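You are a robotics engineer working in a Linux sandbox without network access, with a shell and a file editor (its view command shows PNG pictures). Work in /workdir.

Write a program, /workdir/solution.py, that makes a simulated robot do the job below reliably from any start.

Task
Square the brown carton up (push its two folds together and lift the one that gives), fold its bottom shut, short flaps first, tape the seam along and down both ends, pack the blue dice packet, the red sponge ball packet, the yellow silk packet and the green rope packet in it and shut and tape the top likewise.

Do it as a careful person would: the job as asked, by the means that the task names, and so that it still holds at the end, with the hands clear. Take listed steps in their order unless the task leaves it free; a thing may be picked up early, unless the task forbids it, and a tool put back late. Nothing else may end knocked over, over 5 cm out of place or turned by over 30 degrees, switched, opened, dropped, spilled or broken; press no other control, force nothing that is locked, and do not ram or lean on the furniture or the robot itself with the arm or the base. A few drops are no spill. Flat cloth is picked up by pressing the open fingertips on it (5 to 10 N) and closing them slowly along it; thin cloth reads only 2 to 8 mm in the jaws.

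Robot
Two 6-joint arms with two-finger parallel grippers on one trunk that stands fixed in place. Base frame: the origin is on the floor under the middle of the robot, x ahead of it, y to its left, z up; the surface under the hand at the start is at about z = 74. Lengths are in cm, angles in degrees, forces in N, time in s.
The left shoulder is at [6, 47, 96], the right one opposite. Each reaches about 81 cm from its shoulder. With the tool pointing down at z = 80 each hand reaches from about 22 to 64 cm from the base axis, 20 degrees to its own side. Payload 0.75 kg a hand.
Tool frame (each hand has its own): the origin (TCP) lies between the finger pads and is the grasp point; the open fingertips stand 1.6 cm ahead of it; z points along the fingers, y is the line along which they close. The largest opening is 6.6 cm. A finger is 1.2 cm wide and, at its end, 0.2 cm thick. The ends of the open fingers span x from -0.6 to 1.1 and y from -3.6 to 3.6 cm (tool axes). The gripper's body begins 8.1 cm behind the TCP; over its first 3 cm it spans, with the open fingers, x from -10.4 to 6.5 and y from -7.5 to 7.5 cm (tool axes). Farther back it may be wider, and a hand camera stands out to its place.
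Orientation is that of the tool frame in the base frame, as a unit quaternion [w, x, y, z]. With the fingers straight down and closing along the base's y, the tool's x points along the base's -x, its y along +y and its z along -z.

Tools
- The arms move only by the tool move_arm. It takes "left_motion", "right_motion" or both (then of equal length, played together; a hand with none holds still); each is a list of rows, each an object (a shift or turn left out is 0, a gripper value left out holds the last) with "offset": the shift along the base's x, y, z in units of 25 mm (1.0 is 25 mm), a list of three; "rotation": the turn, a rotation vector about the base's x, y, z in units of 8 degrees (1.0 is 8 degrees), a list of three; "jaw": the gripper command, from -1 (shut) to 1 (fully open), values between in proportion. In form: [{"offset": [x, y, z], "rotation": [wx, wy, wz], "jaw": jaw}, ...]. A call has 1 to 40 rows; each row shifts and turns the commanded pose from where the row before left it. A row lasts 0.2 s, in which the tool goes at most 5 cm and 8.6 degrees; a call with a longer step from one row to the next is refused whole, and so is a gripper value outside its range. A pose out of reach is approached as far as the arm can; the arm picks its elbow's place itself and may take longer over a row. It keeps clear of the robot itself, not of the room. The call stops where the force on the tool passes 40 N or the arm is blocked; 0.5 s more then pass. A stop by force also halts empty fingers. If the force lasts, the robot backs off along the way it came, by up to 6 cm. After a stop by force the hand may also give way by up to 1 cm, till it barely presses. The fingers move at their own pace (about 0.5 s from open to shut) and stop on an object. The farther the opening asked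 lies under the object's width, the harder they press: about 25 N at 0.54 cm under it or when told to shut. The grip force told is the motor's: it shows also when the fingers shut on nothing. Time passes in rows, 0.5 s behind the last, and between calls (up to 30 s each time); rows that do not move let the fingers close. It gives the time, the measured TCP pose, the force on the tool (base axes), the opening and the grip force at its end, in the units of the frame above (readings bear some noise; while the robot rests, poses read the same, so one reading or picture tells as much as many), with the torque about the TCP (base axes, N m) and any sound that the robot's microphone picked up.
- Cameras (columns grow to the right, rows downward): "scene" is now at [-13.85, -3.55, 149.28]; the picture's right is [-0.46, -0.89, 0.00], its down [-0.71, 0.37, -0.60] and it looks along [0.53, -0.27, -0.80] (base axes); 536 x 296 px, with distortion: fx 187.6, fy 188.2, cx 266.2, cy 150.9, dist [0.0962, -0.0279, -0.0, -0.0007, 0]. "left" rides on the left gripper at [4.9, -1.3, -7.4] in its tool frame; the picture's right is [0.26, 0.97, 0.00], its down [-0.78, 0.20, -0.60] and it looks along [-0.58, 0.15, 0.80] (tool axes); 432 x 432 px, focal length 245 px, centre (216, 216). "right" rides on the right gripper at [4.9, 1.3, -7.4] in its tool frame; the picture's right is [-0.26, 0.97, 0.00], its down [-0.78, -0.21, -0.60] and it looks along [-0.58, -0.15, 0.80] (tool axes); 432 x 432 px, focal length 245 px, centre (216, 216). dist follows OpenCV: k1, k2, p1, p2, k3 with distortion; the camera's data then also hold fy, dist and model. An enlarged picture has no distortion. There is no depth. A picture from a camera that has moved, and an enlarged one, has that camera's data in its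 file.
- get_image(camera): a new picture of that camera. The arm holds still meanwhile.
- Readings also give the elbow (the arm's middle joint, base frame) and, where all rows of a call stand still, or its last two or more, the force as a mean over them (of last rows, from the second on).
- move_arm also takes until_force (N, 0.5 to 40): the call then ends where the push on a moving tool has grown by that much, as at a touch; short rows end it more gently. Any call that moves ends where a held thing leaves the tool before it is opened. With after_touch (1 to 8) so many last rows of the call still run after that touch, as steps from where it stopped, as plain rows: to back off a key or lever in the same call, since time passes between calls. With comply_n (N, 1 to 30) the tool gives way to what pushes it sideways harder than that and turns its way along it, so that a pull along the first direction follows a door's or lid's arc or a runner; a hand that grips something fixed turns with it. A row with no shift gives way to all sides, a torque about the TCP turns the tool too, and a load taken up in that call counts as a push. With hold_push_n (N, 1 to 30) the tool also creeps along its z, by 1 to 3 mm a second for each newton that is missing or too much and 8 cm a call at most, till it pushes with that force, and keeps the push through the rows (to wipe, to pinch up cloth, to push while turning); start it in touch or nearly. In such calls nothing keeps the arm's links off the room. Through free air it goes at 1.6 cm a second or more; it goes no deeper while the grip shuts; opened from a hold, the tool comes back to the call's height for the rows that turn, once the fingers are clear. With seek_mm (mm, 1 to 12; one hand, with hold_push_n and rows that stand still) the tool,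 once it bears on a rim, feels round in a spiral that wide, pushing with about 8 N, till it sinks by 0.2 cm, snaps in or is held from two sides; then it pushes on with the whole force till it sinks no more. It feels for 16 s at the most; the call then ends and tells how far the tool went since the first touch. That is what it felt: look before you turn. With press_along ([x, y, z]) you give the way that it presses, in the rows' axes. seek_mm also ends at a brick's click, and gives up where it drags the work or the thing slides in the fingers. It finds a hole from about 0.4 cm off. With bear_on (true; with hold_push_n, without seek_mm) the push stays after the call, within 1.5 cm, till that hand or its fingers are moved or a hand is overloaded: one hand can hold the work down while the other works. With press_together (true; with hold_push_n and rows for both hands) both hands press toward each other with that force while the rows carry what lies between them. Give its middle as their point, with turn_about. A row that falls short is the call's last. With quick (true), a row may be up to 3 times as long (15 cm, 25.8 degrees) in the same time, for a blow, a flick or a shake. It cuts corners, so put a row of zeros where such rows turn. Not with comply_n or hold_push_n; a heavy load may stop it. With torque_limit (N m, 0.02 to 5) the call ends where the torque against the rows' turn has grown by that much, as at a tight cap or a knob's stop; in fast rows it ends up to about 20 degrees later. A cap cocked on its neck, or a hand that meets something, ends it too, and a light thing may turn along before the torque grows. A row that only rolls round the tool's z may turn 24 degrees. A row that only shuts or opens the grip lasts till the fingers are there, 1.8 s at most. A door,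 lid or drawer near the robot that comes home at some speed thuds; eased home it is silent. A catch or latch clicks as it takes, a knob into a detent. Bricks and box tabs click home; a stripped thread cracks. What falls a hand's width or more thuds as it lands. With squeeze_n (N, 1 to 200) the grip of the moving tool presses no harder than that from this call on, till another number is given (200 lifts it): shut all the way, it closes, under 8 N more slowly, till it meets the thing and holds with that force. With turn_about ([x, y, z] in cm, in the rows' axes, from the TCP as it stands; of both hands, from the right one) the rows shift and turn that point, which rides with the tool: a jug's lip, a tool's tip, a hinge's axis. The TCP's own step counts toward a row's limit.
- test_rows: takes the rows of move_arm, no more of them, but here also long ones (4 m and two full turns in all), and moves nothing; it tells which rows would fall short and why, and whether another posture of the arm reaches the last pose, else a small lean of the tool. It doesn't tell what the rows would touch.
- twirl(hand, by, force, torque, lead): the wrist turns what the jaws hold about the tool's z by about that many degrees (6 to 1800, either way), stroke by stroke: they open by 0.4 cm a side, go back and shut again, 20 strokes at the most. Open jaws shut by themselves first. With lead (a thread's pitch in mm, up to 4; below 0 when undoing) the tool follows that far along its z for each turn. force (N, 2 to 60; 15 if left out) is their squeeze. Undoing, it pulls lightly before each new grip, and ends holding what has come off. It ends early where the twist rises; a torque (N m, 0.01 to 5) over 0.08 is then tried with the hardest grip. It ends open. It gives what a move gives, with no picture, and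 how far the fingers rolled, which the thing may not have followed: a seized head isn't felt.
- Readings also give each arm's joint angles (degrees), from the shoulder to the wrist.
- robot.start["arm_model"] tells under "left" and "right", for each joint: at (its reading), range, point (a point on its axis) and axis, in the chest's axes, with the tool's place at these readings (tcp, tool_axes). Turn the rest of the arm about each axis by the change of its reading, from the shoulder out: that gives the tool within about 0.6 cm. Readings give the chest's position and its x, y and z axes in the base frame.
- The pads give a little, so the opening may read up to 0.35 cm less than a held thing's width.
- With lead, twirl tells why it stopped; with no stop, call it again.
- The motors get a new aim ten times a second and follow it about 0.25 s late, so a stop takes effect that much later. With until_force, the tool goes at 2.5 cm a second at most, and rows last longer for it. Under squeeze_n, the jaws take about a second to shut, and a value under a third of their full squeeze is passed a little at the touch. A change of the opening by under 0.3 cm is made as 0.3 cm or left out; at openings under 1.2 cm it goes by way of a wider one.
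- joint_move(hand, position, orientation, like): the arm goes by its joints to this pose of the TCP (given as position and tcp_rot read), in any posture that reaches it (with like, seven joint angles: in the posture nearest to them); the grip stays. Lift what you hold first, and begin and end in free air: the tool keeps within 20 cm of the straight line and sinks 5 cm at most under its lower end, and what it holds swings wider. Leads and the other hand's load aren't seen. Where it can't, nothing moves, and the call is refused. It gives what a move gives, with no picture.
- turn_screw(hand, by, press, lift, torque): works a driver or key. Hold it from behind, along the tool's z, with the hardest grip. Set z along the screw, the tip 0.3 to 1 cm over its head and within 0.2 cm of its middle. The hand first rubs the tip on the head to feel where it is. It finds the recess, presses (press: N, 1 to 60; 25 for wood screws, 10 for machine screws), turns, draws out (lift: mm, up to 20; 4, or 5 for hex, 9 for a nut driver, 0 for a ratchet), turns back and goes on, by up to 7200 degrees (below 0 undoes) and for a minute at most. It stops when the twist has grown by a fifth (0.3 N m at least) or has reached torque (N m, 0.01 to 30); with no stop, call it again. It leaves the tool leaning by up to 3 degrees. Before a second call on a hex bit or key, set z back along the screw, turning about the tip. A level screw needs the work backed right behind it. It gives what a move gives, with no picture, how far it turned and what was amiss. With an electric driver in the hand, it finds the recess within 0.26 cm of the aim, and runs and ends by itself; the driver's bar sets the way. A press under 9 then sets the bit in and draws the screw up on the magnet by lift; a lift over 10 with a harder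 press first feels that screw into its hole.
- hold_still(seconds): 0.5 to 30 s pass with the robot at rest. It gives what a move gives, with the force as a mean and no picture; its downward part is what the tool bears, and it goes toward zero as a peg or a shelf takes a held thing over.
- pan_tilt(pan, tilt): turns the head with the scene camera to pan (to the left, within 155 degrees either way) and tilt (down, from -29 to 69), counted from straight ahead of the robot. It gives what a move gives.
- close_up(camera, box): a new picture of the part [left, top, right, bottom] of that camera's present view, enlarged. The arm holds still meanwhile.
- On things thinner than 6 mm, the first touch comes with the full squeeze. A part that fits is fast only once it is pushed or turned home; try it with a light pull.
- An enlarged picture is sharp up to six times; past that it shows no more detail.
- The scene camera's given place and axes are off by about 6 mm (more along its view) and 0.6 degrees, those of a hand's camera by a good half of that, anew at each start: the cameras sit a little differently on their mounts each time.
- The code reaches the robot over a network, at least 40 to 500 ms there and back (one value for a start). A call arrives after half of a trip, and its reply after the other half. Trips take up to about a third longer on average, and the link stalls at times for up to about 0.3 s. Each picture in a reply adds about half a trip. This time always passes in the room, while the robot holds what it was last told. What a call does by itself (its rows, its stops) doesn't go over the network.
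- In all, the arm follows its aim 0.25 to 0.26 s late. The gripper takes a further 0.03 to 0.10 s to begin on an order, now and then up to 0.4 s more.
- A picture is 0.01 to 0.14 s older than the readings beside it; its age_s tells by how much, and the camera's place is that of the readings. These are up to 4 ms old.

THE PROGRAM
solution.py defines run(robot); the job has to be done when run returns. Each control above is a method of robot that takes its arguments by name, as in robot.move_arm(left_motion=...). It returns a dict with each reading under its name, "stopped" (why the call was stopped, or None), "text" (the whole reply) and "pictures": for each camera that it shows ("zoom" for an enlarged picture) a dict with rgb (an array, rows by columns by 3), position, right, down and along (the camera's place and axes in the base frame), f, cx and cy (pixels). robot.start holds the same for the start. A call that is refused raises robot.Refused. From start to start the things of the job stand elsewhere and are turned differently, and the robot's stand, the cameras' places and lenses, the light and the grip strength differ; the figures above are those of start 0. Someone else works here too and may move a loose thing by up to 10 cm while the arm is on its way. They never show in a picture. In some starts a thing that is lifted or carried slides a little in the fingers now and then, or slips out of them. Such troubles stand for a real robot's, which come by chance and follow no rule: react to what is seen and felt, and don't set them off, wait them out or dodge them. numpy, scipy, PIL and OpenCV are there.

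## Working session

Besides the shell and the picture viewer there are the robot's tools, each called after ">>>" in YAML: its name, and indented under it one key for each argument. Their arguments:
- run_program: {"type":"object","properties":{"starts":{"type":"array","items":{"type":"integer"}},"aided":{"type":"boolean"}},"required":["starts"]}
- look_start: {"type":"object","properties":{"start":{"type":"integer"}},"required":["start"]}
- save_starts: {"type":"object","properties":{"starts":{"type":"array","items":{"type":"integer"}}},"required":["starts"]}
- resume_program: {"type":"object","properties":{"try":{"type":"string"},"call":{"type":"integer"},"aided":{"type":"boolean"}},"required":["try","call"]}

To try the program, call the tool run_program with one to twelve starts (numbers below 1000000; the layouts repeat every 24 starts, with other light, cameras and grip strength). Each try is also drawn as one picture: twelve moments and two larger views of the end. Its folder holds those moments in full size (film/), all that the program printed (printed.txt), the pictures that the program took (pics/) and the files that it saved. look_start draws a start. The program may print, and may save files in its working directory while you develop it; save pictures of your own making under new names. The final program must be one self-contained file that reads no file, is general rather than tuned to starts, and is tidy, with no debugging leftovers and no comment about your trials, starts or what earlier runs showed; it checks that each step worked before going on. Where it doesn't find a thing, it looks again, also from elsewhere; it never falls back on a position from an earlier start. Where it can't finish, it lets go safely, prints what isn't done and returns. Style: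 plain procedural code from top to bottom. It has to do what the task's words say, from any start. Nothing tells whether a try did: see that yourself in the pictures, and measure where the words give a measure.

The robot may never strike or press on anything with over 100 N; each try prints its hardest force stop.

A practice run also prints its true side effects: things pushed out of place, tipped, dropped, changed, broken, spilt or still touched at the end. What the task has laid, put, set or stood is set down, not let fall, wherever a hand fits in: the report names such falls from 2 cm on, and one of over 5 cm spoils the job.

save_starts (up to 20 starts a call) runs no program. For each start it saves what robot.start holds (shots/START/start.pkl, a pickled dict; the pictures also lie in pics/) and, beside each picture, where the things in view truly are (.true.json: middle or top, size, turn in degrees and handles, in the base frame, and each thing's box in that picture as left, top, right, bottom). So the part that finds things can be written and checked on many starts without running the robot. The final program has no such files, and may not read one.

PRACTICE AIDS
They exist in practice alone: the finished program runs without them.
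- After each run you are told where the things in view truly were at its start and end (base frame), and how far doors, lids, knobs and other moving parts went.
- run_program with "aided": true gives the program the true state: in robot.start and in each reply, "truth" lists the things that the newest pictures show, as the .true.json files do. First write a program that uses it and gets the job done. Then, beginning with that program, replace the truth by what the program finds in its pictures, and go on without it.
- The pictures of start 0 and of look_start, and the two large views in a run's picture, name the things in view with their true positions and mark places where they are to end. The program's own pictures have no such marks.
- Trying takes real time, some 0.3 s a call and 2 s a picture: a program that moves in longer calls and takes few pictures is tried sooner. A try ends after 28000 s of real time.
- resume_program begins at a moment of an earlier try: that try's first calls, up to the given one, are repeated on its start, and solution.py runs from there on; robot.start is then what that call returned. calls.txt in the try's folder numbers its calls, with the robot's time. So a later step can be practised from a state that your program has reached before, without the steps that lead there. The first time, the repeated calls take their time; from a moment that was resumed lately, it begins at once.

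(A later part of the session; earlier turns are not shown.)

View /workdir/view/a.png

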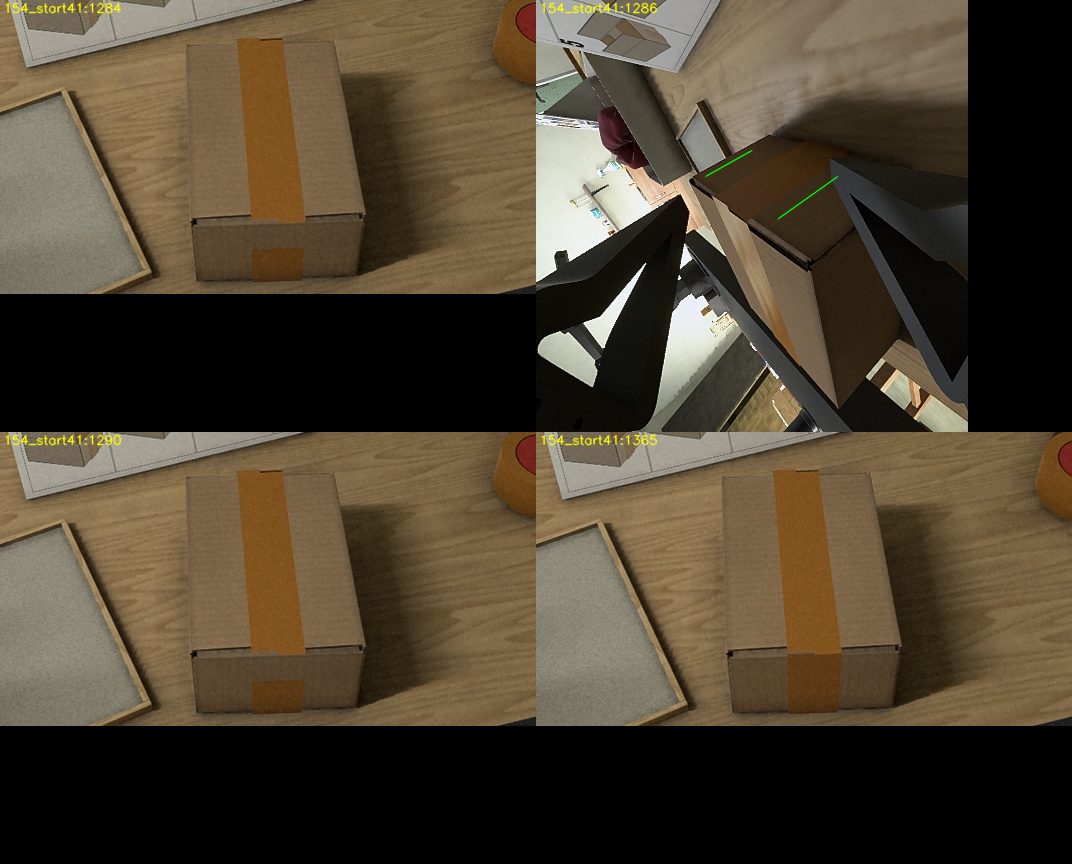

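>>> run_program:
  starts: [48,51,52,53,54,55,57,58,59,61,62,65]
  aided: true

```text
start 48: the program ran to its end; ended at 1992 s after 1161 calls; force stops 0; side effects: none; picture: runs/155_start48/film.png
truly, at the start (base frame, cm): brown carton middle [41.4, -26.1, 74.2], turned -71.0 degrees; blue dice packet middle [30.9, 4.9, 76.0], turned -96.0 degrees; brown carton inside top [37.2, -27.6, 81.8], turned -71.0 degrees; red sponge ball packet middle [38.2, 9.2, 76.5], turned -101.0 degrees; yellow silk packet middle [43.9, 3.2, 75.8], turned -97.0 degrees; green rope packet middle [50.7, 6.2, 76.3], turned -102.0 degrees; stock tray middle [40.7, 5.8, 74.6], turned -99.0 degrees; brown carton back bottom flap middle [37.9, -43.2, 75.1], turned to 0.0 degrees (shut 90.0, open 0.0); brown carton front bottom flap middle [33.0, -29.0, 74.2], turned to 0.0 degrees (shut 90.0, open 0.0); brown carton back wall middle [46.3, -40.3, 75.1], turned to 178.0 degrees (shut 90.0, open 0.0); brown carton left bottom flap middle [32.3, -25.5, 74.8], turned to 0.0 degrees (shut 90.0, open 0.0); brown carton left wall middle [40.3, -22.8, 74.8], turned to 2.0 degrees (shut 90.0, open 0.0); brown carton back top flap middle [54.7, -37.4, 75.1], turned to 0.0 degrees (shut 90.0, open 0.0); brown carton front top flap middle [49.8, -23.2, 74.2], turned to 0.0 degrees (shut 90.0, open 0.0); brown carton left top flap middle [48.3, -20.0, 74.8], turned to 0.0 degrees (shut 90.0, open 0.0); red tape gun middle [48.2, -57.3, 76.9], turned 7.0 degrees
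truly, at the end (base frame, cm): brown carton middle [38.7, -24.2, 79.2], turned 169.0 degrees; brown carton inside top [40.2, -16.7, 74.8], turned 169.0 degrees; green rope packet middle [34.3, -19.1, 76.4], turned 170.0 degrees; red tape gun middle [48.4, -57.3, 76.9], turned 4.0 degrees; brown carton front top flap middle [39.4, -20.5, 84.3], turned to 89.9 degrees (shut 90.0, open 0.0); brown carton right top flap middle [32.8, -15.1, 83.9], turned to 90.0 degrees (shut 90.0, open 0.0); brown carton left top flap middle [47.2, -18.2, 83.9], turned to 90.1 degrees (shut 90.0, open 0.0); brown carton right wall middle [29.0, -14.4, 79.2], turned to 88.5 degrees (shut 90.0, open 0.0); brown carton back top flap middle [40.6, -12.8, 84.3], turned to 90.3 degrees (shut 90.0, open 0.0)
truly, parts that move: brown carton back bottom flap turns from 90 (shut) to 0 (open) degrees: 0 at the start, -7.7 to 90.7 on the way, 90 at the end; brown carton front bottom flap turns from 90 (shut) to 0 (open) degrees: 0 at the start, -3.4 to 90.8 on the way, 90 at the end; brown carton back wall turns from 90 (shut) to 0 (open) degrees: 178 at the start, 45 to 178 on the way, 91.5 at the end; brown carton left bottom flap turns from 90 (shut) to 0 (open) degrees: 0 at the start, 0 to 170.5 on the way, 89.7 at the end; brown carton left wall turns from 90 (shut) to 0 (open) degrees: 2 at the start, 2 to 135 on the way, 88.5 at the end; brown carton back top flap turns from 90 (shut) to 0 (open) degrees: 0 at the start, -60.3 to 90.3 on the way, 90.3 at the end; brown carton front top flap turns from 90 (shut) to 0 (open) degrees: 0 at the start, -61.1 to 90.4 on the way, 89.9 at the end; brown carton left top flap turns from 90 (shut) to 0 (open) degrees: 0 at the start, 0 to 146.5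 on the way, 90.1 at the end

start 51: the program ran to its end; ended at 1904 s after 1102 calls; force stops 0; side effects: none; picture: runs/155_start51/film.png
truly, at the start (base frame, cm): brown carton middle [43.2, -11.9, 74.2], turned -89.0 degrees; blue dice packet middle [57.0, 20.3, 76.0], turned 105.0 degrees; brown carton inside top [38.8, -12.0, 81.8], turned -89.0 degrees; red sponge ball packet middle [51.8, 13.5, 76.5], turned 100.0 degrees; yellow silk packet middle [44.3, 17.0, 75.8], turned 104.0 degrees; green rope packet middle [39.1, 11.7, 76.3], turned 99.0 degrees; brown carton back wall middle [43.4, -26.9, 75.1], turned to 178.0 degrees (shut 90.0, open 0.0); stock tray middle [48.2, 15.8, 74.6], turned 102.0 degrees; brown carton back bottom flap middle [34.5, -27.0, 75.1], turned to 0.0 degrees (shut 90.0, open 0.0); brown carton back top flap middle [52.2, -26.8, 75.1], turned to 0.0 degrees (shut 90.0, open 0.0); brown carton front bottom flap middle [34.3, -12.0, 74.2], turned to 0.0 degrees (shut 90.0, open 0.0); brown carton left wall middle [43.2, -8.4, 74.8], turned to 2.0 degrees (shut 90.0, open 0.0); brown carton left bottom flap middle [34.7, -8.5, 74.8], turned to 0.0 degrees (shut 90.0, open 0.0); brown carton front top flap middle [52.1, -11.8, 74.2], turned to 0.0 degrees (shut 90.0, open 0.0); brown carton left top flap middle [51.7, -8.3, 74.8], turned to 0.0 degrees (shut 90.0, open 0.0); red tape gun middle [51.4, -48.4, 76.9], turned 29.0 degrees
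truly, at the end (base frame, cm): brown carton middle [38.3, -22.9, 79.2], turned 166.0 degrees; blue dice packet middle [44.7, -20.2, 76.1], turned 166.0 degrees; red tape gun middle [51.4, -48.3, 76.9], turned 28.0 degrees; brown carton front top flap middle [39.2, -19.2, 84.3], turned to 90.1 degrees (shut 90.0, open 0.0); brown carton right top flap middle [32.9, -13.6, 83.9], turned to 90.0 degrees (shut 90.0, open 0.0); brown carton left top flap middle [47.2, -17.1, 83.9], turned to 90.0 degrees (shut 90.0, open 0.0); brown carton right wall middle [29.2, -12.7, 79.2], turned to 89.1 degrees (shut 90.0, open 0.0); brown carton back top flap middle [40.8, -11.6, 84.3], turned to 90.3 degrees (shut 90.0, open 0.0)
truly, parts that move: brown carton back wall turns from 90 (shut) to 0 (open) degrees: 178 at the start, 45 to 178 on the way, 90.9 at the end; brown carton back bottom flap turns from 90 (shut) to 0 (open) degrees: 0 at the start, -7.6 to 91.2 on the way, 90 at the end; brown carton back top flap turns from 90 (shut) to 0 (open) degrees: 0 at the start, -57.9 to 90.4 on the way, 90.3 at the end; brown carton front bottom flap turns from 90 (shut) to 0 (open) degrees: 0 at the start, -2.7 to 91.2 on the way, 90 at the end; brown carton left wall turns from 90 (shut) to 0 (open) degrees: 2 at the start, 2 to 135 on the way, 89.1 at the end; brown carton left bottom flap turns from 90 (shut) to 0 (open) degrees: 0 at the start, 0 to 171.1 on the way, 89.7 at the end; brown carton front top flap turns from 90 (shut) to 0 (open) degrees: 0 at the start, -57 to 90.5 on the way, 90.1 at the end; brown carton left top flap turns from 90 (shut) to 0 (open) degrees: 0 at the start, -0.1 to 146.6 on the way, 90 at the end

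start 52: the program ran to its end; ended at 2429 s after 1194 calls; force stops 0; side effects: none; picture: runs/155_start52/film.png
truly, at the start (base frame, cm): blue dice packet middle [50.9, 4.5, 76.0], turned 3.0 degrees; brown carton inside top [34.7, -18.7, 81.8], turned -8.0 degrees; red sponge ball packet middle [45.3, 11.0, 76.5], turned -2.0 degrees; yellow silk packet middle [50.3, 17.6, 75.8], turned 2.0 degrees; green rope packet middle [46.2, 23.8, 76.3], turned -3.0 degrees; brown carton back bottom flap middle [49.0, -25.1, 75.1], turned to 0.0 degrees (shut 90.0, open 0.0); brown carton back wall middle [50.2, -16.3, 75.1], turned to 178.0 degrees (shut 90.0, open 0.0); brown carton front bottom flap middle [34.1, -23.1, 74.2], turned to 0.0 degrees (shut 90.0, open 0.0); brown carton left bottom flap middle [30.7, -22.3, 74.8], turned to 0.0 degrees (shut 90.0, open 0.0); red tape gun middle [44.4, -43.8, 76.9], turned 17.0 degrees; brown carton left wall middle [31.8, -13.9, 74.8], turned to 2.0 degrees (shut 90.0, open 0.0); brown carton back top flap middle [51.3, -7.5, 75.1], turned to 0.0 degrees (shut 90.0, open 0.0); stock tray middle [48.3, 14.0, 74.6], turned 0.0 degrees; brown carton left top flap middle [33.0, -5.4, 74.8], turned to 0.0 degrees (shut 90.0, open 0.0); brown carton front top flap middle [36.5, -5.5, 74.2], turned to 0.0 degrees (shut 90.0, open 0.0); carton leaflet middle [74.7, -12.8, 87.3], turned -89.0 degrees
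truly, at the end (base frame, cm): brown carton middle [39.4, -24.8, 79.2], turned 166.0 degrees; blue dice packet middle [46.0, -22.0, 76.1], turned -14.0 degrees; red tape gun middle [44.7, -43.8, 76.9], turned 15.0 degrees; brown carton front top flap middle [40.3, -21.1, 84.3], turned to 90.2 degrees (shut 90.0, open 0.0); red t-shirt middle [59.4, 42.6, 79.0], its own corners (two of the hem, then the upper outer ends) [[55.1, 32.8, 74.6], [56.9, 36.0, 74.5], [63.4, 33.0, 77.4], [61.9, 33.0, 74.8]], the middle of its top edge [61.6, 48.4, 82.3], 12% lying open; brown carton right top flap middle [33.9, -15.5, 83.9], turned to 90.0 degrees (shut 90.0, open 0.0); washing basket middle [60.0, 43.0, 78.2], turned 180.0 degrees; brown carton right wall middle [30.1, -14.7, 79.2], turned to 88.4 degrees (shut 90.0, open 0.0); brown carton back top flap middle [41.7, -13.5, 84.3], turned to 90.3 degrees (shut 90.0, open 0.0)
truly, parts that move: brown carton back bottom flap turns from 90 (shut) to 0 (open) degrees: 0 at the start, -1.8 to 90.6 on the way, 90 at the end; brown carton back wall turns from 90 (shut) to 0 (open) degrees: 178 at the start, 45 to 178 on the way, 91.6 at the end; brown carton front bottom flap turns from 90 (shut) to 0 (open) degrees: 0 at the start, -2.4 to 90.6 on the way, 90 at the end; brown carton left bottom flap turns from 90 (shut) to 0 (open) degrees: 0 at the start, 0 to 168.3 on the way, 89.7 at the end; brown carton left wall turns from 90 (shut) to 0 (open) degrees: 2 at the start, 2 to 135 on the way, 88.4 at the end; brown carton back top flap turns from 90 (shut) to 0 (open) degrees: 0 at the start, -58.6 to 90.4 on the way, 90.3 at the end; brown carton left top flap turns from 90 (shut) to 0 (open) degrees: 0 at the start,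 0 to 146.7 on the way, 90 at the end; brown carton front top flap turns from 90 (shut) to 0 (open) degrees: 0 at the start, -67.2 to 90.4 on the way, 90.2 at the end

start 53: the program ran to its end; ended at 2190 s after 1231 calls; force stops 1, the hardest at 54 N; side effects: none; picture: runs/155_start53/film.png
truly, at the start (base frame, cm): brown carton middle [47.1, -9.4, 74.2], turned -96.0 degrees; blue dice packet middle [40.4, 16.0, 76.0], turned -93.0 degrees; brown carton inside top [42.6, -9.0, 81.8], turned -96.0 degrees; red sponge ball packet middle [47.4, 20.9, 76.5], turned -98.0 degrees; yellow silk packet middle [53.5, 15.3, 75.8], turned -94.0 degrees; green rope packet middle [60.0, 18.6, 76.3], turned -99.0 degrees; stock tray middle [50.1, 17.6, 74.6], turned -96.0 degrees; brown carton front bottom flap middle [38.2, -8.5, 74.2], turned to 0.0 degrees (shut 90.0, open 0.0); brown carton left bottom flap middle [39.0, -5.1, 74.8], turned to 0.0 degrees (shut 90.0, open 0.0); brown carton back bottom flap middle [36.8, -23.5, 75.1], turned to 0.0 degrees (shut 90.0, open 0.0); brown carton left wall middle [47.4, -5.9, 74.8], turned to 2.0 degrees (shut 90.0, open 0.0); brown carton back wall middle [45.6, -24.3, 75.1], turned to 178.0 degrees (shut 90.0, open 0.0); brown carton left top flap middle [55.9, -6.7, 74.8], turned to 0.0 degrees (shut 90.0, open 0.0); brown carton front top flap middle [55.9, -10.3, 74.2], turned to 0.0 degrees (shut 90.0, open 0.0)
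truly, at the end (base frame, cm): brown carton middle [38.9, -23.6, 79.2], turned 168.0 degrees; brown carton inside top [40.5, -16.1, 74.8], turned 168.0 degrees; green rope packet middle [34.7, -18.7, 76.4], turned 170.0 degrees; brown carton front top flap middle [39.7, -19.9, 84.3], turned to 89.9 degrees (shut 90.0, open 0.0); brown carton right top flap middle [33.5, -14.8, 83.9], turned to 90.0 degrees (shut 90.0, open 0.0); red tape gun middle [55.1, -42.9, 76.9], turned 3.0 degrees; brown carton left top flap middle [47.9, -17.6, 83.9], turned to 90.0 degrees (shut 90.0, open 0.0); brown carton right wall middle [29.8, -13.8, 79.2], turned to 91.6 degrees (shut 90.0, open 0.0); brown carton front bottom flap middle [39.7, -19.9, 74.2], turned to 90.0 degrees (shut 90.0, open 0.0); brown carton back top flap middle [41.7, -12.5, 84.3], turned to 90.3 degrees (shut 90.0, open 0.0)
truly, parts that move: brown carton front bottom flap turns from 90 (shut) to 0 (open) degrees: 0 at the start, -2.1 to 90.4 on the way, 90 at the end; brown carton left bottom flap turns from 90 (shut) to 0 (open) degrees: 0 at the start, -2 to 172 on the way, 89.7 at the end; brown carton back bottom flap turns from 90 (shut) to 0 (open) degrees: 0 at the start, -9.2 to 90.6 on the way, 90 at the end; brown carton left wall turns from 90 (shut) to 0 (open) degrees: 2 at the start, 2 to 135 on the way, 91.6 at the end; brown carton back wall turns from 90 (shut) to 0 (open) degrees: 178 at the start, 45 to 178 on the way, 88.4 at the end; brown carton left top flap turns from 90 (shut) to 0 (open) degrees: 0 at the start, -0.3 to 146.5 on the way, 90 at the end; brown carton front top flap turns from 90 (shut) to 0 (open) degrees: 0 at the start, -58.3 to 90.3 on the way, 89.9 at the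 end; brown carton back top flap turns from 90 (shut) to 0 (open) degrees: 0 at the start, -52.8 to 90.3 on the way, 90.3 at the end

start 54: the program ran to its end; ended at 887 s after 374 calls; force stops 0; side effects: none; picture: runs/155_start54/film.png
truly, at the start (base frame, cm): blue dice packet middle [42.4, 29.5, 76.0], turned 178.0 degrees; brown carton inside top [41.3, -8.4, 81.8], turned -117.0 degrees; red sponge ball packet middle [47.4, 22.6, 76.5], turned 173.0 degrees; yellow silk packet middle [41.8, 16.4, 75.8], turned 177.0 degrees; green rope packet middle [45.3, 9.9, 76.3], turned 172.0 degrees; brown carton back bottom flap middle [30.5, -19.6, 75.1], turned to 0.0 degrees (shut 90.0, open 0.0); brown carton front bottom flap middle [37.4, -6.3, 74.2], turned to 0.0 degrees (shut 90.0, open 0.0); brown carton left bottom flap middle [39.3, -3.4, 74.8], turned to 0.0 degrees (shut 90.0, open 0.0); brown carton back wall middle [38.4, -23.7, 75.1], turned to 178.0 degrees (shut 90.0, open 0.0); brown carton left wall middle [46.9, -7.3, 74.8], turned to 2.0 degrees (shut 90.0, open 0.0); brown carton back top flap middle [46.3, -27.8, 75.1], turned to 0.0 degrees (shut 90.0, open 0.0); brown carton front top flap middle [53.2, -14.5, 74.2], turned to 0.0 degrees (shut 90.0, open 0.0); brown carton left top flap middle [54.4, -11.2, 74.8], turned to 0.0 degrees (shut 90.0, open 0.0); stock tray middle [44.1, 19.8, 74.6], turned 175.0 degrees; red tape gun middle [50.8, -43.2, 76.9], turned 8.0 degrees
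truly, at the end (base frame, cm): brown carton middle [34.4, -15.2, 74.2], turned -100.0 degrees; blue dice packet middle [42.4, 29.5, 76.0], turned 178.0 degrees; brown carton inside top [30.0, -14.5, 81.8], turned -100.0 degrees; red sponge ball packet middle [47.4, 22.6, 76.5], turned 173.0 degrees; yellow silk packet middle [41.8, 16.4, 75.8], turned 177.0 degrees; green rope packet middle [45.3, 9.9, 76.3], turned 172.0 degrees; brown carton right wall middle [31.3, -33.5, 74.4], turned to 2.0 degrees (shut 90.0, open 0.0); red tape gun middle [46.1, -46.3, 76.9], turned 24.0 degrees; brown carton right bottom flap middle [22.9, -32.0, 74.4], turned to -0.0 degrees (shut 90.0, open 0.0); brown carton back wall middle [31.9, -30.0, 75.1], turned to 178.0 degrees (shut 90.0, open 0.0); brown carton right top flap middle [39.6, -34.9, 74.4], turned to -0.0 degrees (shut 90.0, open 0.0); brown carton back bottom flap middle [23.1, -28.5, 75.1], turned to 0.0 degrees (shut 90.0, open 0.0); brown carton back top flap middle [40.6, -31.5, 75.1], turned to 0.0 degrees (shut 90.0, open 0.0); red t-shirt middle [64.4, 47.6, 79.0], its own corners (two of the hem, then the upper outer ends) [[60.1, 37.8, 74.6], [61.9, 41.0, 74.5], [68.4, 38.0, 77.4], [66.9, 38.0, 74.8]], the middle of its top edge [66.6, 53.4, 82.3], 12% lying open
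truly, parts that move: brown carton back bottom flap turns from 90 (shut) to 0 (open) degrees: 0 at the start, 0 to 0 on the way, 0 at the end; brown carton front bottom flap turns from 90 (shut) to 0 (open) degrees: 0 at the start, 0 to 0.1 on the way, 0.1 at the end; brown carton left bottom flap turns from 90 (shut) to 0 (open) degrees: 0 at the start, 0 to 0 on the way, 0 at the end; brown carton back wall turns from 90 (shut) to 0 (open) degrees: 178 at the start, 178 to 178 on the way, 178 at the end; brown carton left wall turns from 90 (shut) to 0 (open) degrees: 2 at the start, 2 to 2 on the way, 2 at the end; brown carton back top flap turns from 90 (shut) to 0 (open) degrees: 0 at the start, 0 to 0 on the way, 0 at the end; brown carton front top flap turns from 90 (shut) to 0 (open) degrees: 0 at the start, 0 to 0.1 on the way, 0 at the end; brown carton left top flap turns from 90 (shut) to 0 (open) degrees: 0 at the start, 0 to 0 on the way, 0 at the end

start 55: the program ran to its end; ended at 2220 s after 1115 calls; force stops 0; side effects: none; picture: runs/155_start55/film.png
truly, at the start (base frame, cm): brown carton middle [43.0, -17.0, 74.2], turned -90.0 degrees; blue dice packet middle [58.5, 12.1, 76.0], turned 92.0 degrees; brown carton inside top [38.5, -17.0, 81.8], turned -90.0 degrees; red sponge ball packet middle [51.8, 6.7, 76.5], turned 86.0 degrees; yellow silk packet middle [45.4, 11.9, 75.8], turned 91.0 degrees; green rope packet middle [39.1, 8.1, 76.3], turned 86.0 degrees; stock tray middle [48.9, 9.8, 74.6], turned 89.0 degrees; brown carton back wall middle [43.0, -32.0, 75.1], turned to 178.0 degrees (shut 90.0, open 0.0); brown carton back bottom flap middle [34.1, -32.0, 75.1], turned to 0.0 degrees (shut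 90.0, open 0.0); brown carton back top flap middle [51.9, -32.0, 75.1], turned to 0.0 degrees (shut 90.0, open 0.0); brown carton front bottom flap middle [34.1, -17.0, 74.2], turned to 0.0 degrees (shut 90.0, open 0.0); brown carton left wall middle [43.0, -13.5, 74.8], turned to 2.0 degrees (shut 90.0, open 0.0); brown carton left bottom flap middle [34.5, -13.5, 74.8], turned to 0.0 degrees (shut 90.0, open 0.0); brown carton front top flap middle [51.9, -17.0, 74.2], turned to 0.0 degrees (shut 90.0, open 0.0); brown carton left top flap middle [51.5, -13.5, 74.8], turned to 0.0 degrees (shut 90.0, open 0.0); red tape gun middle [51.0, -53.0, 76.9], turned 10.0 degrees
truly, at the end (base frame, cm): brown carton middle [37.8, -23.7, 79.2], turned 170.0 degrees; blue dice packet middle [44.6, -20.6, 76.1], turned 170.0 degrees; red tape gun middle [50.8, -52.5, 76.9], turned 9.0 degrees; brown carton front top flap middle [38.5, -19.9, 84.3], turned to 89.9 degrees (shut 90.0, open 0.0); brown carton right top flap middle [32.1, -15.0, 83.9], turned to 90.0 degrees (shut 90.0, open 0.0); brown carton left top flap middle [46.6, -17.3, 83.9], turned to 90.1 degrees (shut 90.0, open 0.0); brown carton right wall middle [28.3, -14.2, 79.2], turned to 91.5 degrees (shut 90.0, open 0.0)
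truly, parts that move: brown carton back wall turns from 90 (shut) to 0 (open) degrees: 178 at the start, 45 to 178 on the way, 88.5 at the end; brown carton back bottom flap turns from 90 (shut) to 0 (open) degrees: 0 at the start, -5.8 to 90.6 on the way, 90 at the end; brown carton back top flap turns from 90 (shut) to 0 (open) degrees: 0 at the start, -52.3 to 90.3 on the way, 90.3 at the end; brown carton front bottom flap turns from 90 (shut) to 0 (open) degrees: 0 at the start, -1.9 to 90.5 on the way, 90 at the end; brown carton left wall turns from 90 (shut) to 0 (open) degrees: 2 at the start, 2 to 135 on the way, 91.5 at the end; brown carton left bottom flap turns from 90 (shut) to 0 (open) degrees: 0 at the start, 0 to 168.7 on the way, 89.7 at the end; brown carton front top flap turns from 90 (shut) to 0 (open) degrees: 0 at the start, -58 to 90.4 on the way, 89.9 at the end; brown carton left top flap turns from 90 (shut) to 0 (open) degrees: 0 at the start, -0.1 to 146.5 on the way, 90.1 at the end

start 57: the program ran to its end; ended at 2219 s after 1139 calls; force stops 1, the hardest at 40 N; side effects: none; picture: runs/155_start57/film.png
truly, at the start (base frame, cm): brown carton middle [48.0, -22.0, 74.2], turned -90.0 degrees; blue dice packet middle [61.9, 8.3, 76.0], turned 106.0 degrees; brown carton inside top [43.5, -22.0, 81.8], turned -90.0 degrees; red sponge ball packet middle [56.8, 1.5, 76.5], turned 101.0 degrees; yellow silk packet middle [49.2, 4.8, 75.8], turned 105.0 degrees; green rope packet middle [44.1, -0.5, 76.3], turned 100.0 degrees; brown carton back wall middle [48.0, -37.0, 75.1], turned to 178.0 degrees (shut 90.0, open 0.0); brown carton back bottom flap middle [39.1, -37.0, 75.1], turned to 0.0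 degrees (shut 90.0, open 0.0); stock tray middle [53.2, 3.7, 74.6], turned 103.0 degrees; brown carton back top flap middle [56.9, -37.0, 75.1], turned to 0.0 degrees (shut 90.0, open 0.0); brown carton front bottom flap middle [39.1, -22.0, 74.2], turned to 0.0 degrees (shut 90.0, open 0.0); brown carton left wall middle [48.0, -18.5, 74.8], turned to 2.0 degrees (shut 90.0, open 0.0); brown carton left bottom flap middle [39.5, -18.5, 74.8], turned to 0.0 degrees (shut 90.0, open 0.0); red tape gun middle [56.0, -58.0, 76.9], turned 10.0 degrees; brown carton front top flap middle [56.9, -22.0, 74.2], turned to 0.0 degrees (shut 90.0, open 0.0); brown carton left top flap middle [56.5, -18.5, 74.8], turned to 0.0 degrees (shut 90.0, open 0.0)
truly, at the end (base frame, cm): brown carton middle [40.8, -27.8, 79.2], turned 171.0 degrees; blue dice packet middle [47.5, -24.2, 76.1], turned 170.0 degrees; brown carton front top flap middle [41.4, -24.1, 84.3], turned to 90.0 degrees (shut 90.0, open 0.0); brown carton right top flap middle [34.7, -19.0, 83.9], turned to 90.0 degrees (shut 90.0, open 0.0); brown carton right wall middle [30.9, -18.4, 79.2], turned to 88.8 degrees (shut 90.0, open 0.0); red tape gun middle [56.3, -58.4, 76.9], turned 8.0 degrees; brown carton back top flap middle [42.4, -16.4, 84.3], turned to 90.3 degrees (shut 90.0, open 0.0)
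truly, parts that move: brown carton back wall turns from 90 (shut) to 0 (open) degrees: 178 at the start, 45 to 178 on the way, 91.2 at the end; brown carton back bottom flap turns from 90 (shut) to 0 (open) degrees: 0 at the start, -4.4 to 91.2 on the way, 90 at the end; brown carton back top flap turns from 90 (shut) to 0 (open) degrees: 0 at the start, -66.5 to 90.4 on the way, 90.3 at the end; brown carton front bottom flap turns from 90 (shut) to 0 (open) degrees: 0 at the start, -2.5 to 91.5 on the way, 90 at the end; brown carton left wall turns from 90 (shut) to 0 (open) degrees: 2 at the start, 2 to 135 on the way, 88.8 at the end; brown carton left bottom flap turns from 90 (shut) to 0 (open) degrees: 0 at the start, 0 to 171.1 on the way, 89.7 at the end; brown carton front top flap turns from 90 (shut) to 0 (open) degrees: 0 at the start, -61.3 to 90.4 on the way, 90 at the end; brown carton left top flap turns from 90 (shut) to 0 (open) degrees: 0 at the start, 0 to 146.7 on the way, 90.1 at the end

start 58: the program ran to its end; ended at 2245 s after 1238 calls; force stops 0; side effects: none; picture: runs/155_start58/film.png
truly, at the start (base frame, cm): brown carton middle [47.6, -25.3, 74.2], turned -85.0 degrees; blue dice packet middle [46.0, 5.7, 76.0], turned -91.0 degrees; brown carton inside top [43.1, -25.7, 81.8], turned -85.0 degrees; red sponge ball packet middle [52.9, 10.8, 76.5], turned -96.0 degrees; yellow silk packet middle [59.1, 5.4, 75.8], turned -92.0 degrees; green rope packet middle [65.6, 9.0, 76.3], turned -97.0 degrees; brown carton back bottom flap middle [39.9, -40.9, 75.1], turned to 0.0 degrees (shut 90.0, open 0.0); stock tray middle [55.7, 7.6, 74.6], turned -94.0 degrees; brown carton front bottom flap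 middle [38.7, -26.0, 74.2], turned to 0.0 degrees (shut 90.0, open 0.0); brown carton back wall middle [48.8, -40.2, 75.1], turned to 178.0 degrees (shut 90.0, open 0.0); brown carton left bottom flap middle [38.8, -22.5, 74.8], turned to 0.0 degrees (shut 90.0, open 0.0); brown carton left wall middle [47.3, -21.8, 74.8], turned to 2.0 degrees (shut 90.0, open 0.0); brown carton back top flap middle [57.6, -39.5, 75.1], turned to 0.0 degrees (shut 90.0, open 0.0); brown carton front top flap middle [56.4, -24.6, 74.2], turned to 0.0 degrees (shut 90.0, open 0.0); brown carton left top flap middle [55.8, -21.1, 74.8], turned to 0.0 degrees (shut 90.0, open 0.0)
truly, at the end (base frame, cm): brown carton middle [41.0, -22.1, 79.2], turned 170.0 degrees; green rope packet middle [36.3, -17.2, 76.4], turned 172.0 degrees; brown carton front top flap middle [41.7, -18.4, 84.3], turned to 90.3 degrees (shut 90.0, open 0.0); brown carton right top flap middle [35.1, -13.2, 83.9], turned to 90.0 degrees (shut 90.0, open 0.0); red tape gun middle [59.6, -58.2, 76.9], turned -7.0 degrees; brown carton left top flap middle [49.5, -15.9, 83.9], turned to 90.0 degrees (shut 90.0, open 0.0); brown carton right wall middle [31.3, -12.5, 79.2], turned to 89.2 degrees (shut 90.0, open 0.0)
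truly, parts that move: brown carton back bottom flap turns from 90 (shut) to 0 (open) degrees: 0 at the start, -7.3 to 90.6 on the way, 90 at the end; brown carton front bottom flap turns from 90 (shut) to 0 (open) degrees: 0 at the start, -2.6 to 90.5 on the way, 90 at the end; brown carton back wall turns from 90 (shut) to 0 (open) degrees: 178 at the start, 45 to 178 on the way, 90.8 at the end; brown carton left bottom flap turns from 90 (shut) to 0 (open) degrees: 0 at the start, 0 to 169.6 on the way, 89.7 at the end; brown carton left wall turns from 90 (shut) to 0 (open) degrees: 2 at the start, 2 to 135 on the way, 89.2 at the end; brown carton back top flap turns from 90 (shut) to 0 (open) degrees: 0 at the start, -52.7 to 90.4 on the way, 90.3 at the end; brown carton front top flap turns from 90 (shut) to 0 (open) degrees: 0 at the start, -56.1 to 90.4 on the way, 90.3 at the end; brown carton left top flap turns from 90 (shut) to 0 (open) degrees: 0 at the start, 0 to 146.4 on the way, 90 at the end

start 59: the program ran to its end; ended at 2428 s after 1261 calls; force stops 0; side effects: none; picture: runs/155_start59/film.png
truly, at the start (base frame, cm): brown carton middle [44.5, -8.9, 74.2], turned -76.0 degrees; blue dice packet middle [61.8, 18.2, 76.0], turned 80.0 degrees; brown carton inside top [40.1, -10.0, 81.8], turned -76.0 degrees; red sponge ball packet middle [54.2, 14.4, 76.5], turned 75.0 degrees; yellow silk packet middle [49.0, 20.8, 75.8], turned 79.0 degrees; green rope packet middle [42.0, 18.3, 76.3], turned 74.0 degrees; brown carton front bottom flap middle [35.8, -11.1, 74.2], turned to 0.0 degrees (shut 90.0, open 0.0); brown carton back bottom flap middle [39.5, -25.7, 75.1], turned to 0.0 degrees (shut 90.0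, open 0.0); brown carton left bottom flap middle [35.4, -7.6, 74.8], turned to 0.0 degrees (shut 90.0, open 0.0); brown carton back wall middle [48.2, -23.5, 75.1], turned to 178.0 degrees (shut 90.0, open 0.0); brown carton left wall middle [43.6, -5.5, 74.8], turned to 2.0 degrees (shut 90.0, open 0.0); stock tray middle [52.0, 18.0, 74.6], turned 77.0 degrees; brown carton front top flap middle [53.1, -6.7, 74.2], turned to 0.0 degrees (shut 90.0, open 0.0); brown carton left top flap middle [51.8, -3.4, 74.8], turned to 0.0 degrees (shut 90.0, open 0.0); brown carton back top flap middle [56.8, -21.3, 75.1], turned to 0.0 degrees (shut 90.0, open 0.0); red tape gun middle [54.7, -42.8, 76.9], turned 23.0 degrees
truly, at the end (base frame, cm): brown carton middle [38.8, -24.0, 79.2], turned 168.0 degrees; blue dice packet middle [45.4, -21.0, 76.1], turned 169.0 degrees; brown carton inside top [40.4, -16.5, 74.8], turned 168.0 degrees; brown carton front top flap middle [39.6, -20.2, 84.3], turned to 90.3 degrees (shut 90.0, open 0.0); brown carton right top flap middle [33.1, -14.8, 83.9], turned to 90.0 degrees (shut 90.0, open 0.0); red tape gun middle [54.9, -42.9, 76.9], turned 22.0 degrees; brown carton left top flap middle [47.4, -18.1, 83.9], turned to 90.0 degrees (shut 90.0, open 0.0); brown carton right wall middle [29.3, -14.0, 79.2], turned to 88.5 degrees (shut 90.0, open 0.0); brown carton front bottom flap middle [39.6, -20.2, 74.2], turned to 90.0 degrees (shut 90.0, open 0.0); brown carton back top flap middle [40.9, -12.6, 84.3], turned to 90.3 degrees (shut 90.0, open 0.0)
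truly, parts that move: brown carton front bottom flap turns from 90 (shut) to 0 (open) degrees: 0 at the start, -3 to 90.9 on the way, 90 at the end; brown carton back bottom flap turns from 90 (shut) to 0 (open) degrees: 0 at the start, -6.3 to 90.8 on the way, 90 at the end; brown carton left bottom flap turns from 90 (shut) to 0 (open) degrees: 0 at the start, -0.1 to 171.2 on the way, 89.7 at the end; brown carton back wall turns from 90 (shut) to 0 (open) degrees: 178 at the start, 45 to 178 on the way, 91.5 at the end; brown carton left wall turns from 90 (shut) to 0 (open) degrees: 2 at the start, 2 to 135 on the way, 88.5 at the end; brown carton front top flap turns from 90 (shut) to 0 (open) degrees: 0 at the start, -64.2 to 90.4 on the way, 90.3 at the end; brown carton left top flap turns from 90 (shut) to 0 (open) degrees: 0 at the start, -0.1 to 146.5 on the way, 90 at the end; brown carton back top flap turns from 90 (shut) to 0 (open) degrees: 0 at the start, -56.8 to 90.4 on the way, 90.3 at the end

start 61: the program ran to its end; ended at 2237 s after 1237 calls; force stops 0; side effects: none; picture: runs/155_start61/film.png
truly, at the start (base frame, cm): brown carton middle [39.6, -15.5, 74.2], turned -116.0 degrees; blue dice packet middle [47.8, 17.9, 76.0], turned 108.0 degrees; brown carton inside top [35.6, -13.6, 81.8], turned -116.0 degrees; red sponge ball packet middle [42.9, 10.9, 76.5], turned 102.0 degrees; yellow silk packet middle [35.2, 14.1, 75.8], turned 107.0 degrees; green rope packet middle [30.2, 8.7, 76.3], turned 102.0 degrees; stock tray middle [39.2, 13.1, 74.6], turned 105.0 degrees; brown carton left bottom flap middle [33.5, -8.6, 74.8], turned to 0.0 degrees (shut 90.0, open 0.0); brown carton front bottom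 flap middle [31.6, -11.6, 74.2], turned to 0.0 degrees (shut 90.0, open 0.0); brown carton left wall middle [41.1, -12.4, 74.8], turned to 2.0 degrees (shut 90.0, open 0.0); brown carton back bottom flap middle [25.0, -25.1, 75.1], turned to 0.0 degrees (shut 90.0, open 0.0); brown carton left top flap middle [48.7, -16.2, 74.8], turned to 0.0 degrees (shut 90.0, open 0.0); brown carton back wall middle [32.9, -29.0, 75.1], turned to 178.0 degrees (shut 90.0, open 0.0); brown carton front top flap middle [47.5, -19.5, 74.2], turned to 0.0 degrees (shut 90.0, open 0.0); brown carton back top flap middle [40.9, -32.9, 75.1], turned to 0.0 degrees (shut 90.0, open 0.0); carton leaflet middle [74.6, -6.8, 87.3], turned -79.0 degrees
truly, at the end (base frame, cm): brown carton middle [39.0, -23.2, 79.2], turned 167.0 degrees; blue dice packet middle [45.7, -20.5, 76.1], turned 168.0 degrees; red tape gun middle [48.1, -45.5, 76.9], turned 7.0 degrees; brown carton front top flap middle [39.9, -19.5, 84.3], turned to 89.9 degrees (shut 90.0, open 0.0); red t-shirt middle [59.4, 42.6, 79.0], its own corners (two of the hem, then the upper outer ends) [[55.1, 32.8, 74.6], [56.9, 36.0, 74.5], [63.4, 33.0, 77.4], [61.9, 33.0, 74.8]], the middle of its top edge [61.6, 48.4, 82.3], 12% lying open; brown carton right top flap middle [33.5, -13.9, 83.9], turned to 90.0 degrees (shut 90.0, open 0.0); washing basket middle [60.0, 43.0, 78.2], turned 180.0 degrees; brown carton left top flap middle [47.8, -17.4, 83.9], turned to 90.0 degrees (shut 90.0, open 0.0); brown carton right wall middle [29.8, -13.1, 79.2], turned to 89.1 degrees (shut 90.0, open 0.0)
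truly, parts that move: brown carton left bottom flap turns from 90 (shut) to 0 (open) degrees: 0 at the start, 0 to 170.8 on the way, 89.7 at the end; brown carton front bottom flap turns from 90 (shut) to 0 (open) degrees: 0 at the start, -2 to 90.9 on the way, 90 at the end; brown carton left wall turns from 90 (shut) to 0 (open) degrees: 2 at the start, 2 to 135 on the way, 89.1 at the end; brown carton back bottom flap turns from 90 (shut) to 0 (open) degrees: 0 at the start, -9.9 to 90.9 on the way, 90 at the end; brown carton left top flap turns from 90 (shut) to 0 (open) degrees: 0 at the start, -0.1 to 146.6 on the way, 90 at the end; brown carton back wall turns from 90 (shut) to 0 (open) degrees: 178 at the start, 45 to 178 on the way, 90.9 at the end; brown carton front top flap turns from 90 (shut) to 0 (open) degrees: 0 at the start, -59.4 to 90.5 on the way, 89.9 at the end; brown carton back top flap turns from 90 (shut) to 0 (open) degrees: 0 at the start, -55 to 90.4 on the way, 90.3 at the end

start 62: the program ran to its end; ended at 2471 s after 1167 calls; force stops 0; side effects: none; picture: runs/155_start62/film.png
truly, at the start (base frame, cm): brown carton middle [41.2, -15.7, 74.2], turned -105.0 degrees; blue dice packet middle [42.2, 15.7, 76.0], turned -102.0 degrees; brown carton inside top [36.9, -14.6, 81.8], turned -105.0 degrees; red sponge ball packet middle [49.9, 19.4, 76.5], turned -107.0 degrees; yellow silk packet middle [55.0, 12.9, 75.8], turned -103.0 degrees; green rope packet middle [62.0, 15.2, 76.3], turned -108.0 degrees; brown carton back wall middle [37.4, -30.2, 75.1], turned to 178.0 degrees (shut 90.0, open 0.0); brown carton back bottom flap middle [28.8, -28.0, 75.1], turned to 0.0 degrees (shut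 90.0, open 0.0); brown carton front bottom flap middle [32.6, -13.5, 74.2], turned to 0.0 degrees (shut 90.0, open 0.0); brown carton left bottom flap middle [33.9, -10.2, 74.8], turned to 0.0 degrees (shut 90.0, open 0.0); brown carton left wall middle [42.1, -12.3, 74.8], turned to 2.0 degrees (shut 90.0, open 0.0); brown carton back top flap middle [46.0, -32.5, 75.1], turned to 0.0 degrees (shut 90.0, open 0.0); brown carton front top flap middle [49.8, -18.0, 74.2], turned to 0.0 degrees (shut 90.0, open 0.0); brown carton left top flap middle [50.3, -14.5, 74.8], turned to 0.0 degrees (shut 90.0, open 0.0); stock tray middle [52.0, 15.7, 74.6], turned -105.0 degrees; red tape gun middle [54.3, -47.5, 76.9], turned 22.0 degrees
truly, at the end (base frame, cm): brown carton middle [37.2, -23.6, 79.2], turned 169.0 degrees; green rope packet middle [32.4, -18.4, 76.4], turned 167.0 degrees; brown carton front top flap middle [37.9, -19.9, 84.3], turned to 89.8 degrees (shut 90.0, open 0.0); red tape gun middle [54.3, -47.4, 76.9], turned 21.0 degrees; brown carton right top flap middle [31.6, -14.8, 83.9], turned to 90.0 degrees (shut 90.0, open 0.0); brown carton left top flap middle [46.1, -17.4, 83.9], turned to 90.0 degrees (shut 90.0, open 0.0); brown carton right wall middle [27.9, -14.0, 79.2], turned to 91.7 degrees (shut 90.0, open 0.0); brown carton front bottom flap middle [37.9, -19.9, 74.2], turned to 90.0 degrees (shut 90.0, open 0.0); brown carton back top flap middle [39.9, -12.4, 84.3], turned to 90.3 degrees (shut 90.0, open 0.0)
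truly, parts that move: brown carton back wall turns from 90 (shut) to 0 (open) degrees: 178 at the start, 45 to 178 on the way, 88.3 at the end; brown carton back bottom flap turns from 90 (shut) to 0 (open) degrees: 0 at the start, -5.7 to 90.6 on the way, 90 at the end; brown carton front bottom flap turns from 90 (shut) to 0 (open) degrees: 0 at the start, -1.9 to 90.5 on the way, 90 at the end; brown carton left bottom flap turns from 90 (shut) to 0 (open) degrees: 0 at the start, 0 to 170.7 on the way, 89.7 at the end; brown carton left wall turns from 90 (shut) to 0 (open) degrees: 2 at the start, 2 to 135 on the way, 91.7 at the end; brown carton back top flap turns from 90 (shut) to 0 (open) degrees: 0 at the start, -55.1 to 90.4 on the way, 90.3 at the end; brown carton front top flap turns from 90 (shut) to 0 (open) degrees: 0 at the start, -58.9 to 90.4 on the way, 89.8 at the end; brown carton left top flap turns from 90 (shut) to 0 (open) degrees: 0 at the start, -0.1 to 146.5 on the way, 90 at the end

start 65: the program ran to its end; ended at 2219 s after 1164 calls; force stops 0; side effects: none; picture: runs/155_start65/film.png
truly, at the start (base frame, cm): brown carton middle [37.8, -18.2, 74.2], turned -62.0 degrees; blue dice packet middle [51.8, 14.4, 76.0], turned 105.0 degrees; brown carton inside top [33.9, -20.3, 81.8], turned -62.0 degrees; red sponge ball packet middle [46.5, 7.7, 76.5], turned 100.0 degrees; yellow silk packet middle [39.0, 11.2, 75.8], turned 104.0 degrees; green rope packet middle [33.8, 6.0, 76.3], turned 99.0 degrees; brown carton back wall middle [45.0, -31.4, 75.1], turned to 178.0 degrees (shut 90.0, open 0.0); brown carton back bottom flap middle [37.2, -35.6, 75.1], turned to 0.0 degrees (shut 90.0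, open 0.0); stock tray middle [43.0, 10.0, 74.6], turned 102.0 degrees; brown carton back top flap middle [52.8, -27.2, 75.1], turned to 0.0 degrees (shut 90.0, open 0.0); brown carton front bottom flap middle [30.0, -22.4, 74.2], turned to 0.0 degrees (shut 90.0, open 0.0); brown carton left wall middle [36.2, -15.1, 74.8], turned to 2.0 degrees (shut 90.0, open 0.0); brown carton left bottom flap middle [28.7, -19.2, 74.8], turned to 0.0 degrees (shut 90.0, open 0.0); brown carton front top flap middle [45.7, -14.0, 74.2], turned to 0.0 degrees (shut 90.0, open 0.0); brown carton left top flap middle [43.6, -11.1, 74.8], turned to 0.0 degrees (shut 90.0, open 0.0); red tape gun middle [48.3, -54.0, 76.9], turned 5.0 degrees
truly, at the end (base frame, cm): brown carton middle [38.9, -23.5, 79.2], turned 168.0 degrees; blue dice packet middle [45.4, -20.5, 76.1], turned 171.0 degrees; red tape gun middle [48.3, -54.1, 76.9], turned 3.0 degrees; brown carton front top flap middle [39.8, -19.8, 84.3], turned to 89.9 degrees (shut 90.0, open 0.0); brown carton right top flap middle [33.3, -14.4, 83.9], turned to 90.0 degrees (shut 90.0, open 0.0); red t-shirt middle [59.4, 37.6, 79.0], its own corners (two of the hem, then the upper outer ends) [[55.1, 27.8, 74.6], [56.9, 31.0, 74.5], [63.4, 28.0, 77.4], [61.9, 28.0, 74.8]], the middle of its top edge [61.6, 43.4, 82.3], 12% lying open; brown carton left top flap middle [47.7, -17.7, 83.9], turned to 90.1 degrees (shut 90.0, open 0.0); brown carton right wall middle [29.6, -13.6, 79.2], turned to 89.0 degrees (shut 90.0, open 0.0); washing basket middle [60.0, 38.0, 78.2], turned 180.0 degrees; brown carton back top flap middle [41.2, -12.2, 84.3], turned to 90.3 degrees (shut 90.0, open 0.0)
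truly, parts that move: brown carton back wall turns from 90 (shut) to 0 (open) degrees: 178 at the start, 45 to 178 on the way, 91 at the end; brown carton back bottom flap turns from 90 (shut) to 0 (open) degrees: 0 at the start, -5.9 to 91.2 on the way, 90 at the end; brown carton back top flap turns from 90 (shut) to 0 (open) degrees: 0 at the start, -58.5 to 90.3 on the way, 90.3 at the end; brown carton front bottom flap turns from 90 (shut) to 0 (open) degrees: 0 at the start, -1.9 to 91.3 on the way, 90 at the end; brown carton left wall turns from 90 (shut) to 0 (open) degrees: 2 at the start, 2 to 135 on the way, 89 at the end; brown carton left bottom flap turns from 90 (shut) to 0 (open) degrees: 0 at the start, 0 to 164.5 on the way, 89.7 at the end; brown carton front top flap turns from 90 (shut) to 0 (open) degrees: 0 at the start, -56.7 to 90.4 on the way, 89.9 at the end; brown carton left top flap turns from 90 (shut) to 0 (open) degrees: 0 at the start, -0.1 to 146.7 on the way, 90.1 at the end
```

```bash
cd /workdir; python3 dev/sm.py 155 | grep -v "held thing left\|: {\|tuck2.*MOVED\|let_gun_go\|'release'" | awk '/^==/{n=0} n++<9' | cut -c1-165
```

```text
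== 155_start48 square:68 stand:126 short:141 long:240 tape:274 flip:454 pack:510 short2:791 long2:882 tape2:941 end:1161
   pack [595] box [44.9 -42.5 84.3] -65 fit 0.26 err [-3.4 8.3] -1 skew -1/-1 [-1 -4 -34 -23] [0 3 -29 -22]
   pack [596] box [46.9 -47.1 84.3] -65 fit 0.34 err [-1.4 3.7] -1 skew -1/-1 [0 -1 -36 -25] [0 3 -29 -22]
   short2 [821] MOVED blue dice packet [36.6 -26.2 76.1] [36.6, -27.4, 76.1] hand 15 ['push_short_flaps', 'follow', 'move', 'call']
   short2 [821] MOVED red sponge ball packet [43.5 -14.9 76.6] [43.8, -16.3, 76.6] hand 13 ['push_short_flaps', 'follow', 'move', 'call']
   short2 [821] MOVED yellow silk packet [43.2 -24.9 75.9] [43.2, -26.3, 75.9] hand 15 ['push_short_flaps', 'follow', 'move', 'call']
   short2 [821] MOVED green rope packet [36.2 -15.8 76.4] [36.4, -17.0, 76.4] hand 14 ['push_short_flaps', 'follow', 'move', 'call']
== 155_start51 square:68 stand:109 short:124 long:223 tape:257 flip:438 pack:494 short2:752 long2:843 tape2:902 end:1102
   pack [550] MOVED green rope packet [32.3 -1.2 75.7] [30.4, 1.1, 75.7] hand 9 ['pick', 'travel', 'move', 'call']
== 155_start52 square:86 stand:198 short:213 long:312 tape:346 flip:526 pack:582 short2:843 long2:934 tape2:993 end:1194
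   pack [726] MOVED red sponge ball packet [45.3 10.5 76.5] [50.0, 11.3, 76.5] hand 8 ['pick', 'follow', 'move', 'call']
   pack [729] left sees red [50.5 12.6 76.5] 180 err [-2.7 0.7] 5
== 155_start53 square:86 stand:204 short:219 long:318 tape:352 flip:533 pack:589 short2:881 long2:972 tape2:1031 end:1231
   square [134] push_folds 25 None
   square [141] STOP row 3 (right hand): at 54 N call move
   pack [702] MOVED red sponge ball packet [35.3 -1.4 75.9] [44.5, -0.9, 75.9] hand 7 ['pick', 'follow', 'move', 'call']
   pack [705] right sees red NOT FOUND
   pack [826] green [48. 18.1 76.3] 95 err [0.4 -0.2] 11
== 155_start54 square:87
   square [374] TROUBLE the carton stays flat
== 155_start55 square:68 stand:124 short:139 long:238 tape:272 flip:450 pack:506 short2:767 long2:858 tape2:917 end:1115
   pack [677] MOVED red sponge ball packet [29.8 -1.9 75.9] [29.6, 3.7, 75.9] hand 7 ['pick', 'follow', 'move', 'call']
   pack [678] MOVED red sponge ball packet [29.6 3.7 75.9] [29.6, 6.6, 75.9] hand 7 ['g', 'packet_near', 'hand_view', 'call']
   pack [678] right sees red NOT FOUND
== 155_start57 square:87 stand:140 short:155 long:254 tape:288 flip:467 pack:523 short2:792 long2:883 tape2:942 end:1139
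   square [129] STOP row 4 (left hand): at 40 N call move
   flip [491] STOP row 5 (right hand): the arm was blocked (hand on something outside); the comman call move
== 155_start58 square:87 stand:143 short:158 long:257 tape:291 flip:470 pack:526 short2:801 long2:892 tape2:951 end:1238
   survey [65] yellow [59.2 4.6 75.8] 78 err [0.1 -0.8] -10
   survey [67] green [65.3 8.2 76.3] 89 err [-0.3 -0.8] 6
   pack [740] green [54.7 3.5 76.3] 18 err [3.1 -2.1] 89
   pack [742] left sees green NOT FOUND
   pack [748] left sees green [51. 5.9 76.3] 283 err [-0.6 0.3] -6
== 155_start59 square:87 stand:196 short:211 long:310 tape:344 flip:524 pack:580 short2:881 long2:972 tape2:1031 end:1261
   square [138] push_folds 25 None
   pack [602] blue [63. 18.6 76. ] 91 err [1.2 0.4] 11
   pack [816] MOVED stock tray [51.8 18. 74.6] [50.2, 18.3, 74.6] hand 12 ['draw_near', 'follow', 'move', 'call']
   tape2 [1206] gun !! FACE -90 [41.1 -57.9 76.9] 13 err [1.7 0.4] -3
   tape2 [1214] MOVED red tape gun [45.9 -51.2 79. ] [46.6, -52.3, 76.9] hand 7 ['tip_gun', 'jaws', 'move', 'call']
== 155_start61 square:87 stand:166 short:181 long:280 tape:314 flip:495 pack:551 short2:802 long2:893 tape2:952 end:1237
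== 155_start62 square:87 stand:166 short:181 long:280 tape:314 flip:494 pack:550 short2:819 long2:910 tape2:969 end:1167
   pack [764] green [49.9 16.4 76.3] 83 err [0.7 -0.2] 7
== 155_start65 square:87 stand:182 short:197 long:296 tape:330 flip:509 pack:565 short2:816 long2:907 tape2:966 end:1164
```

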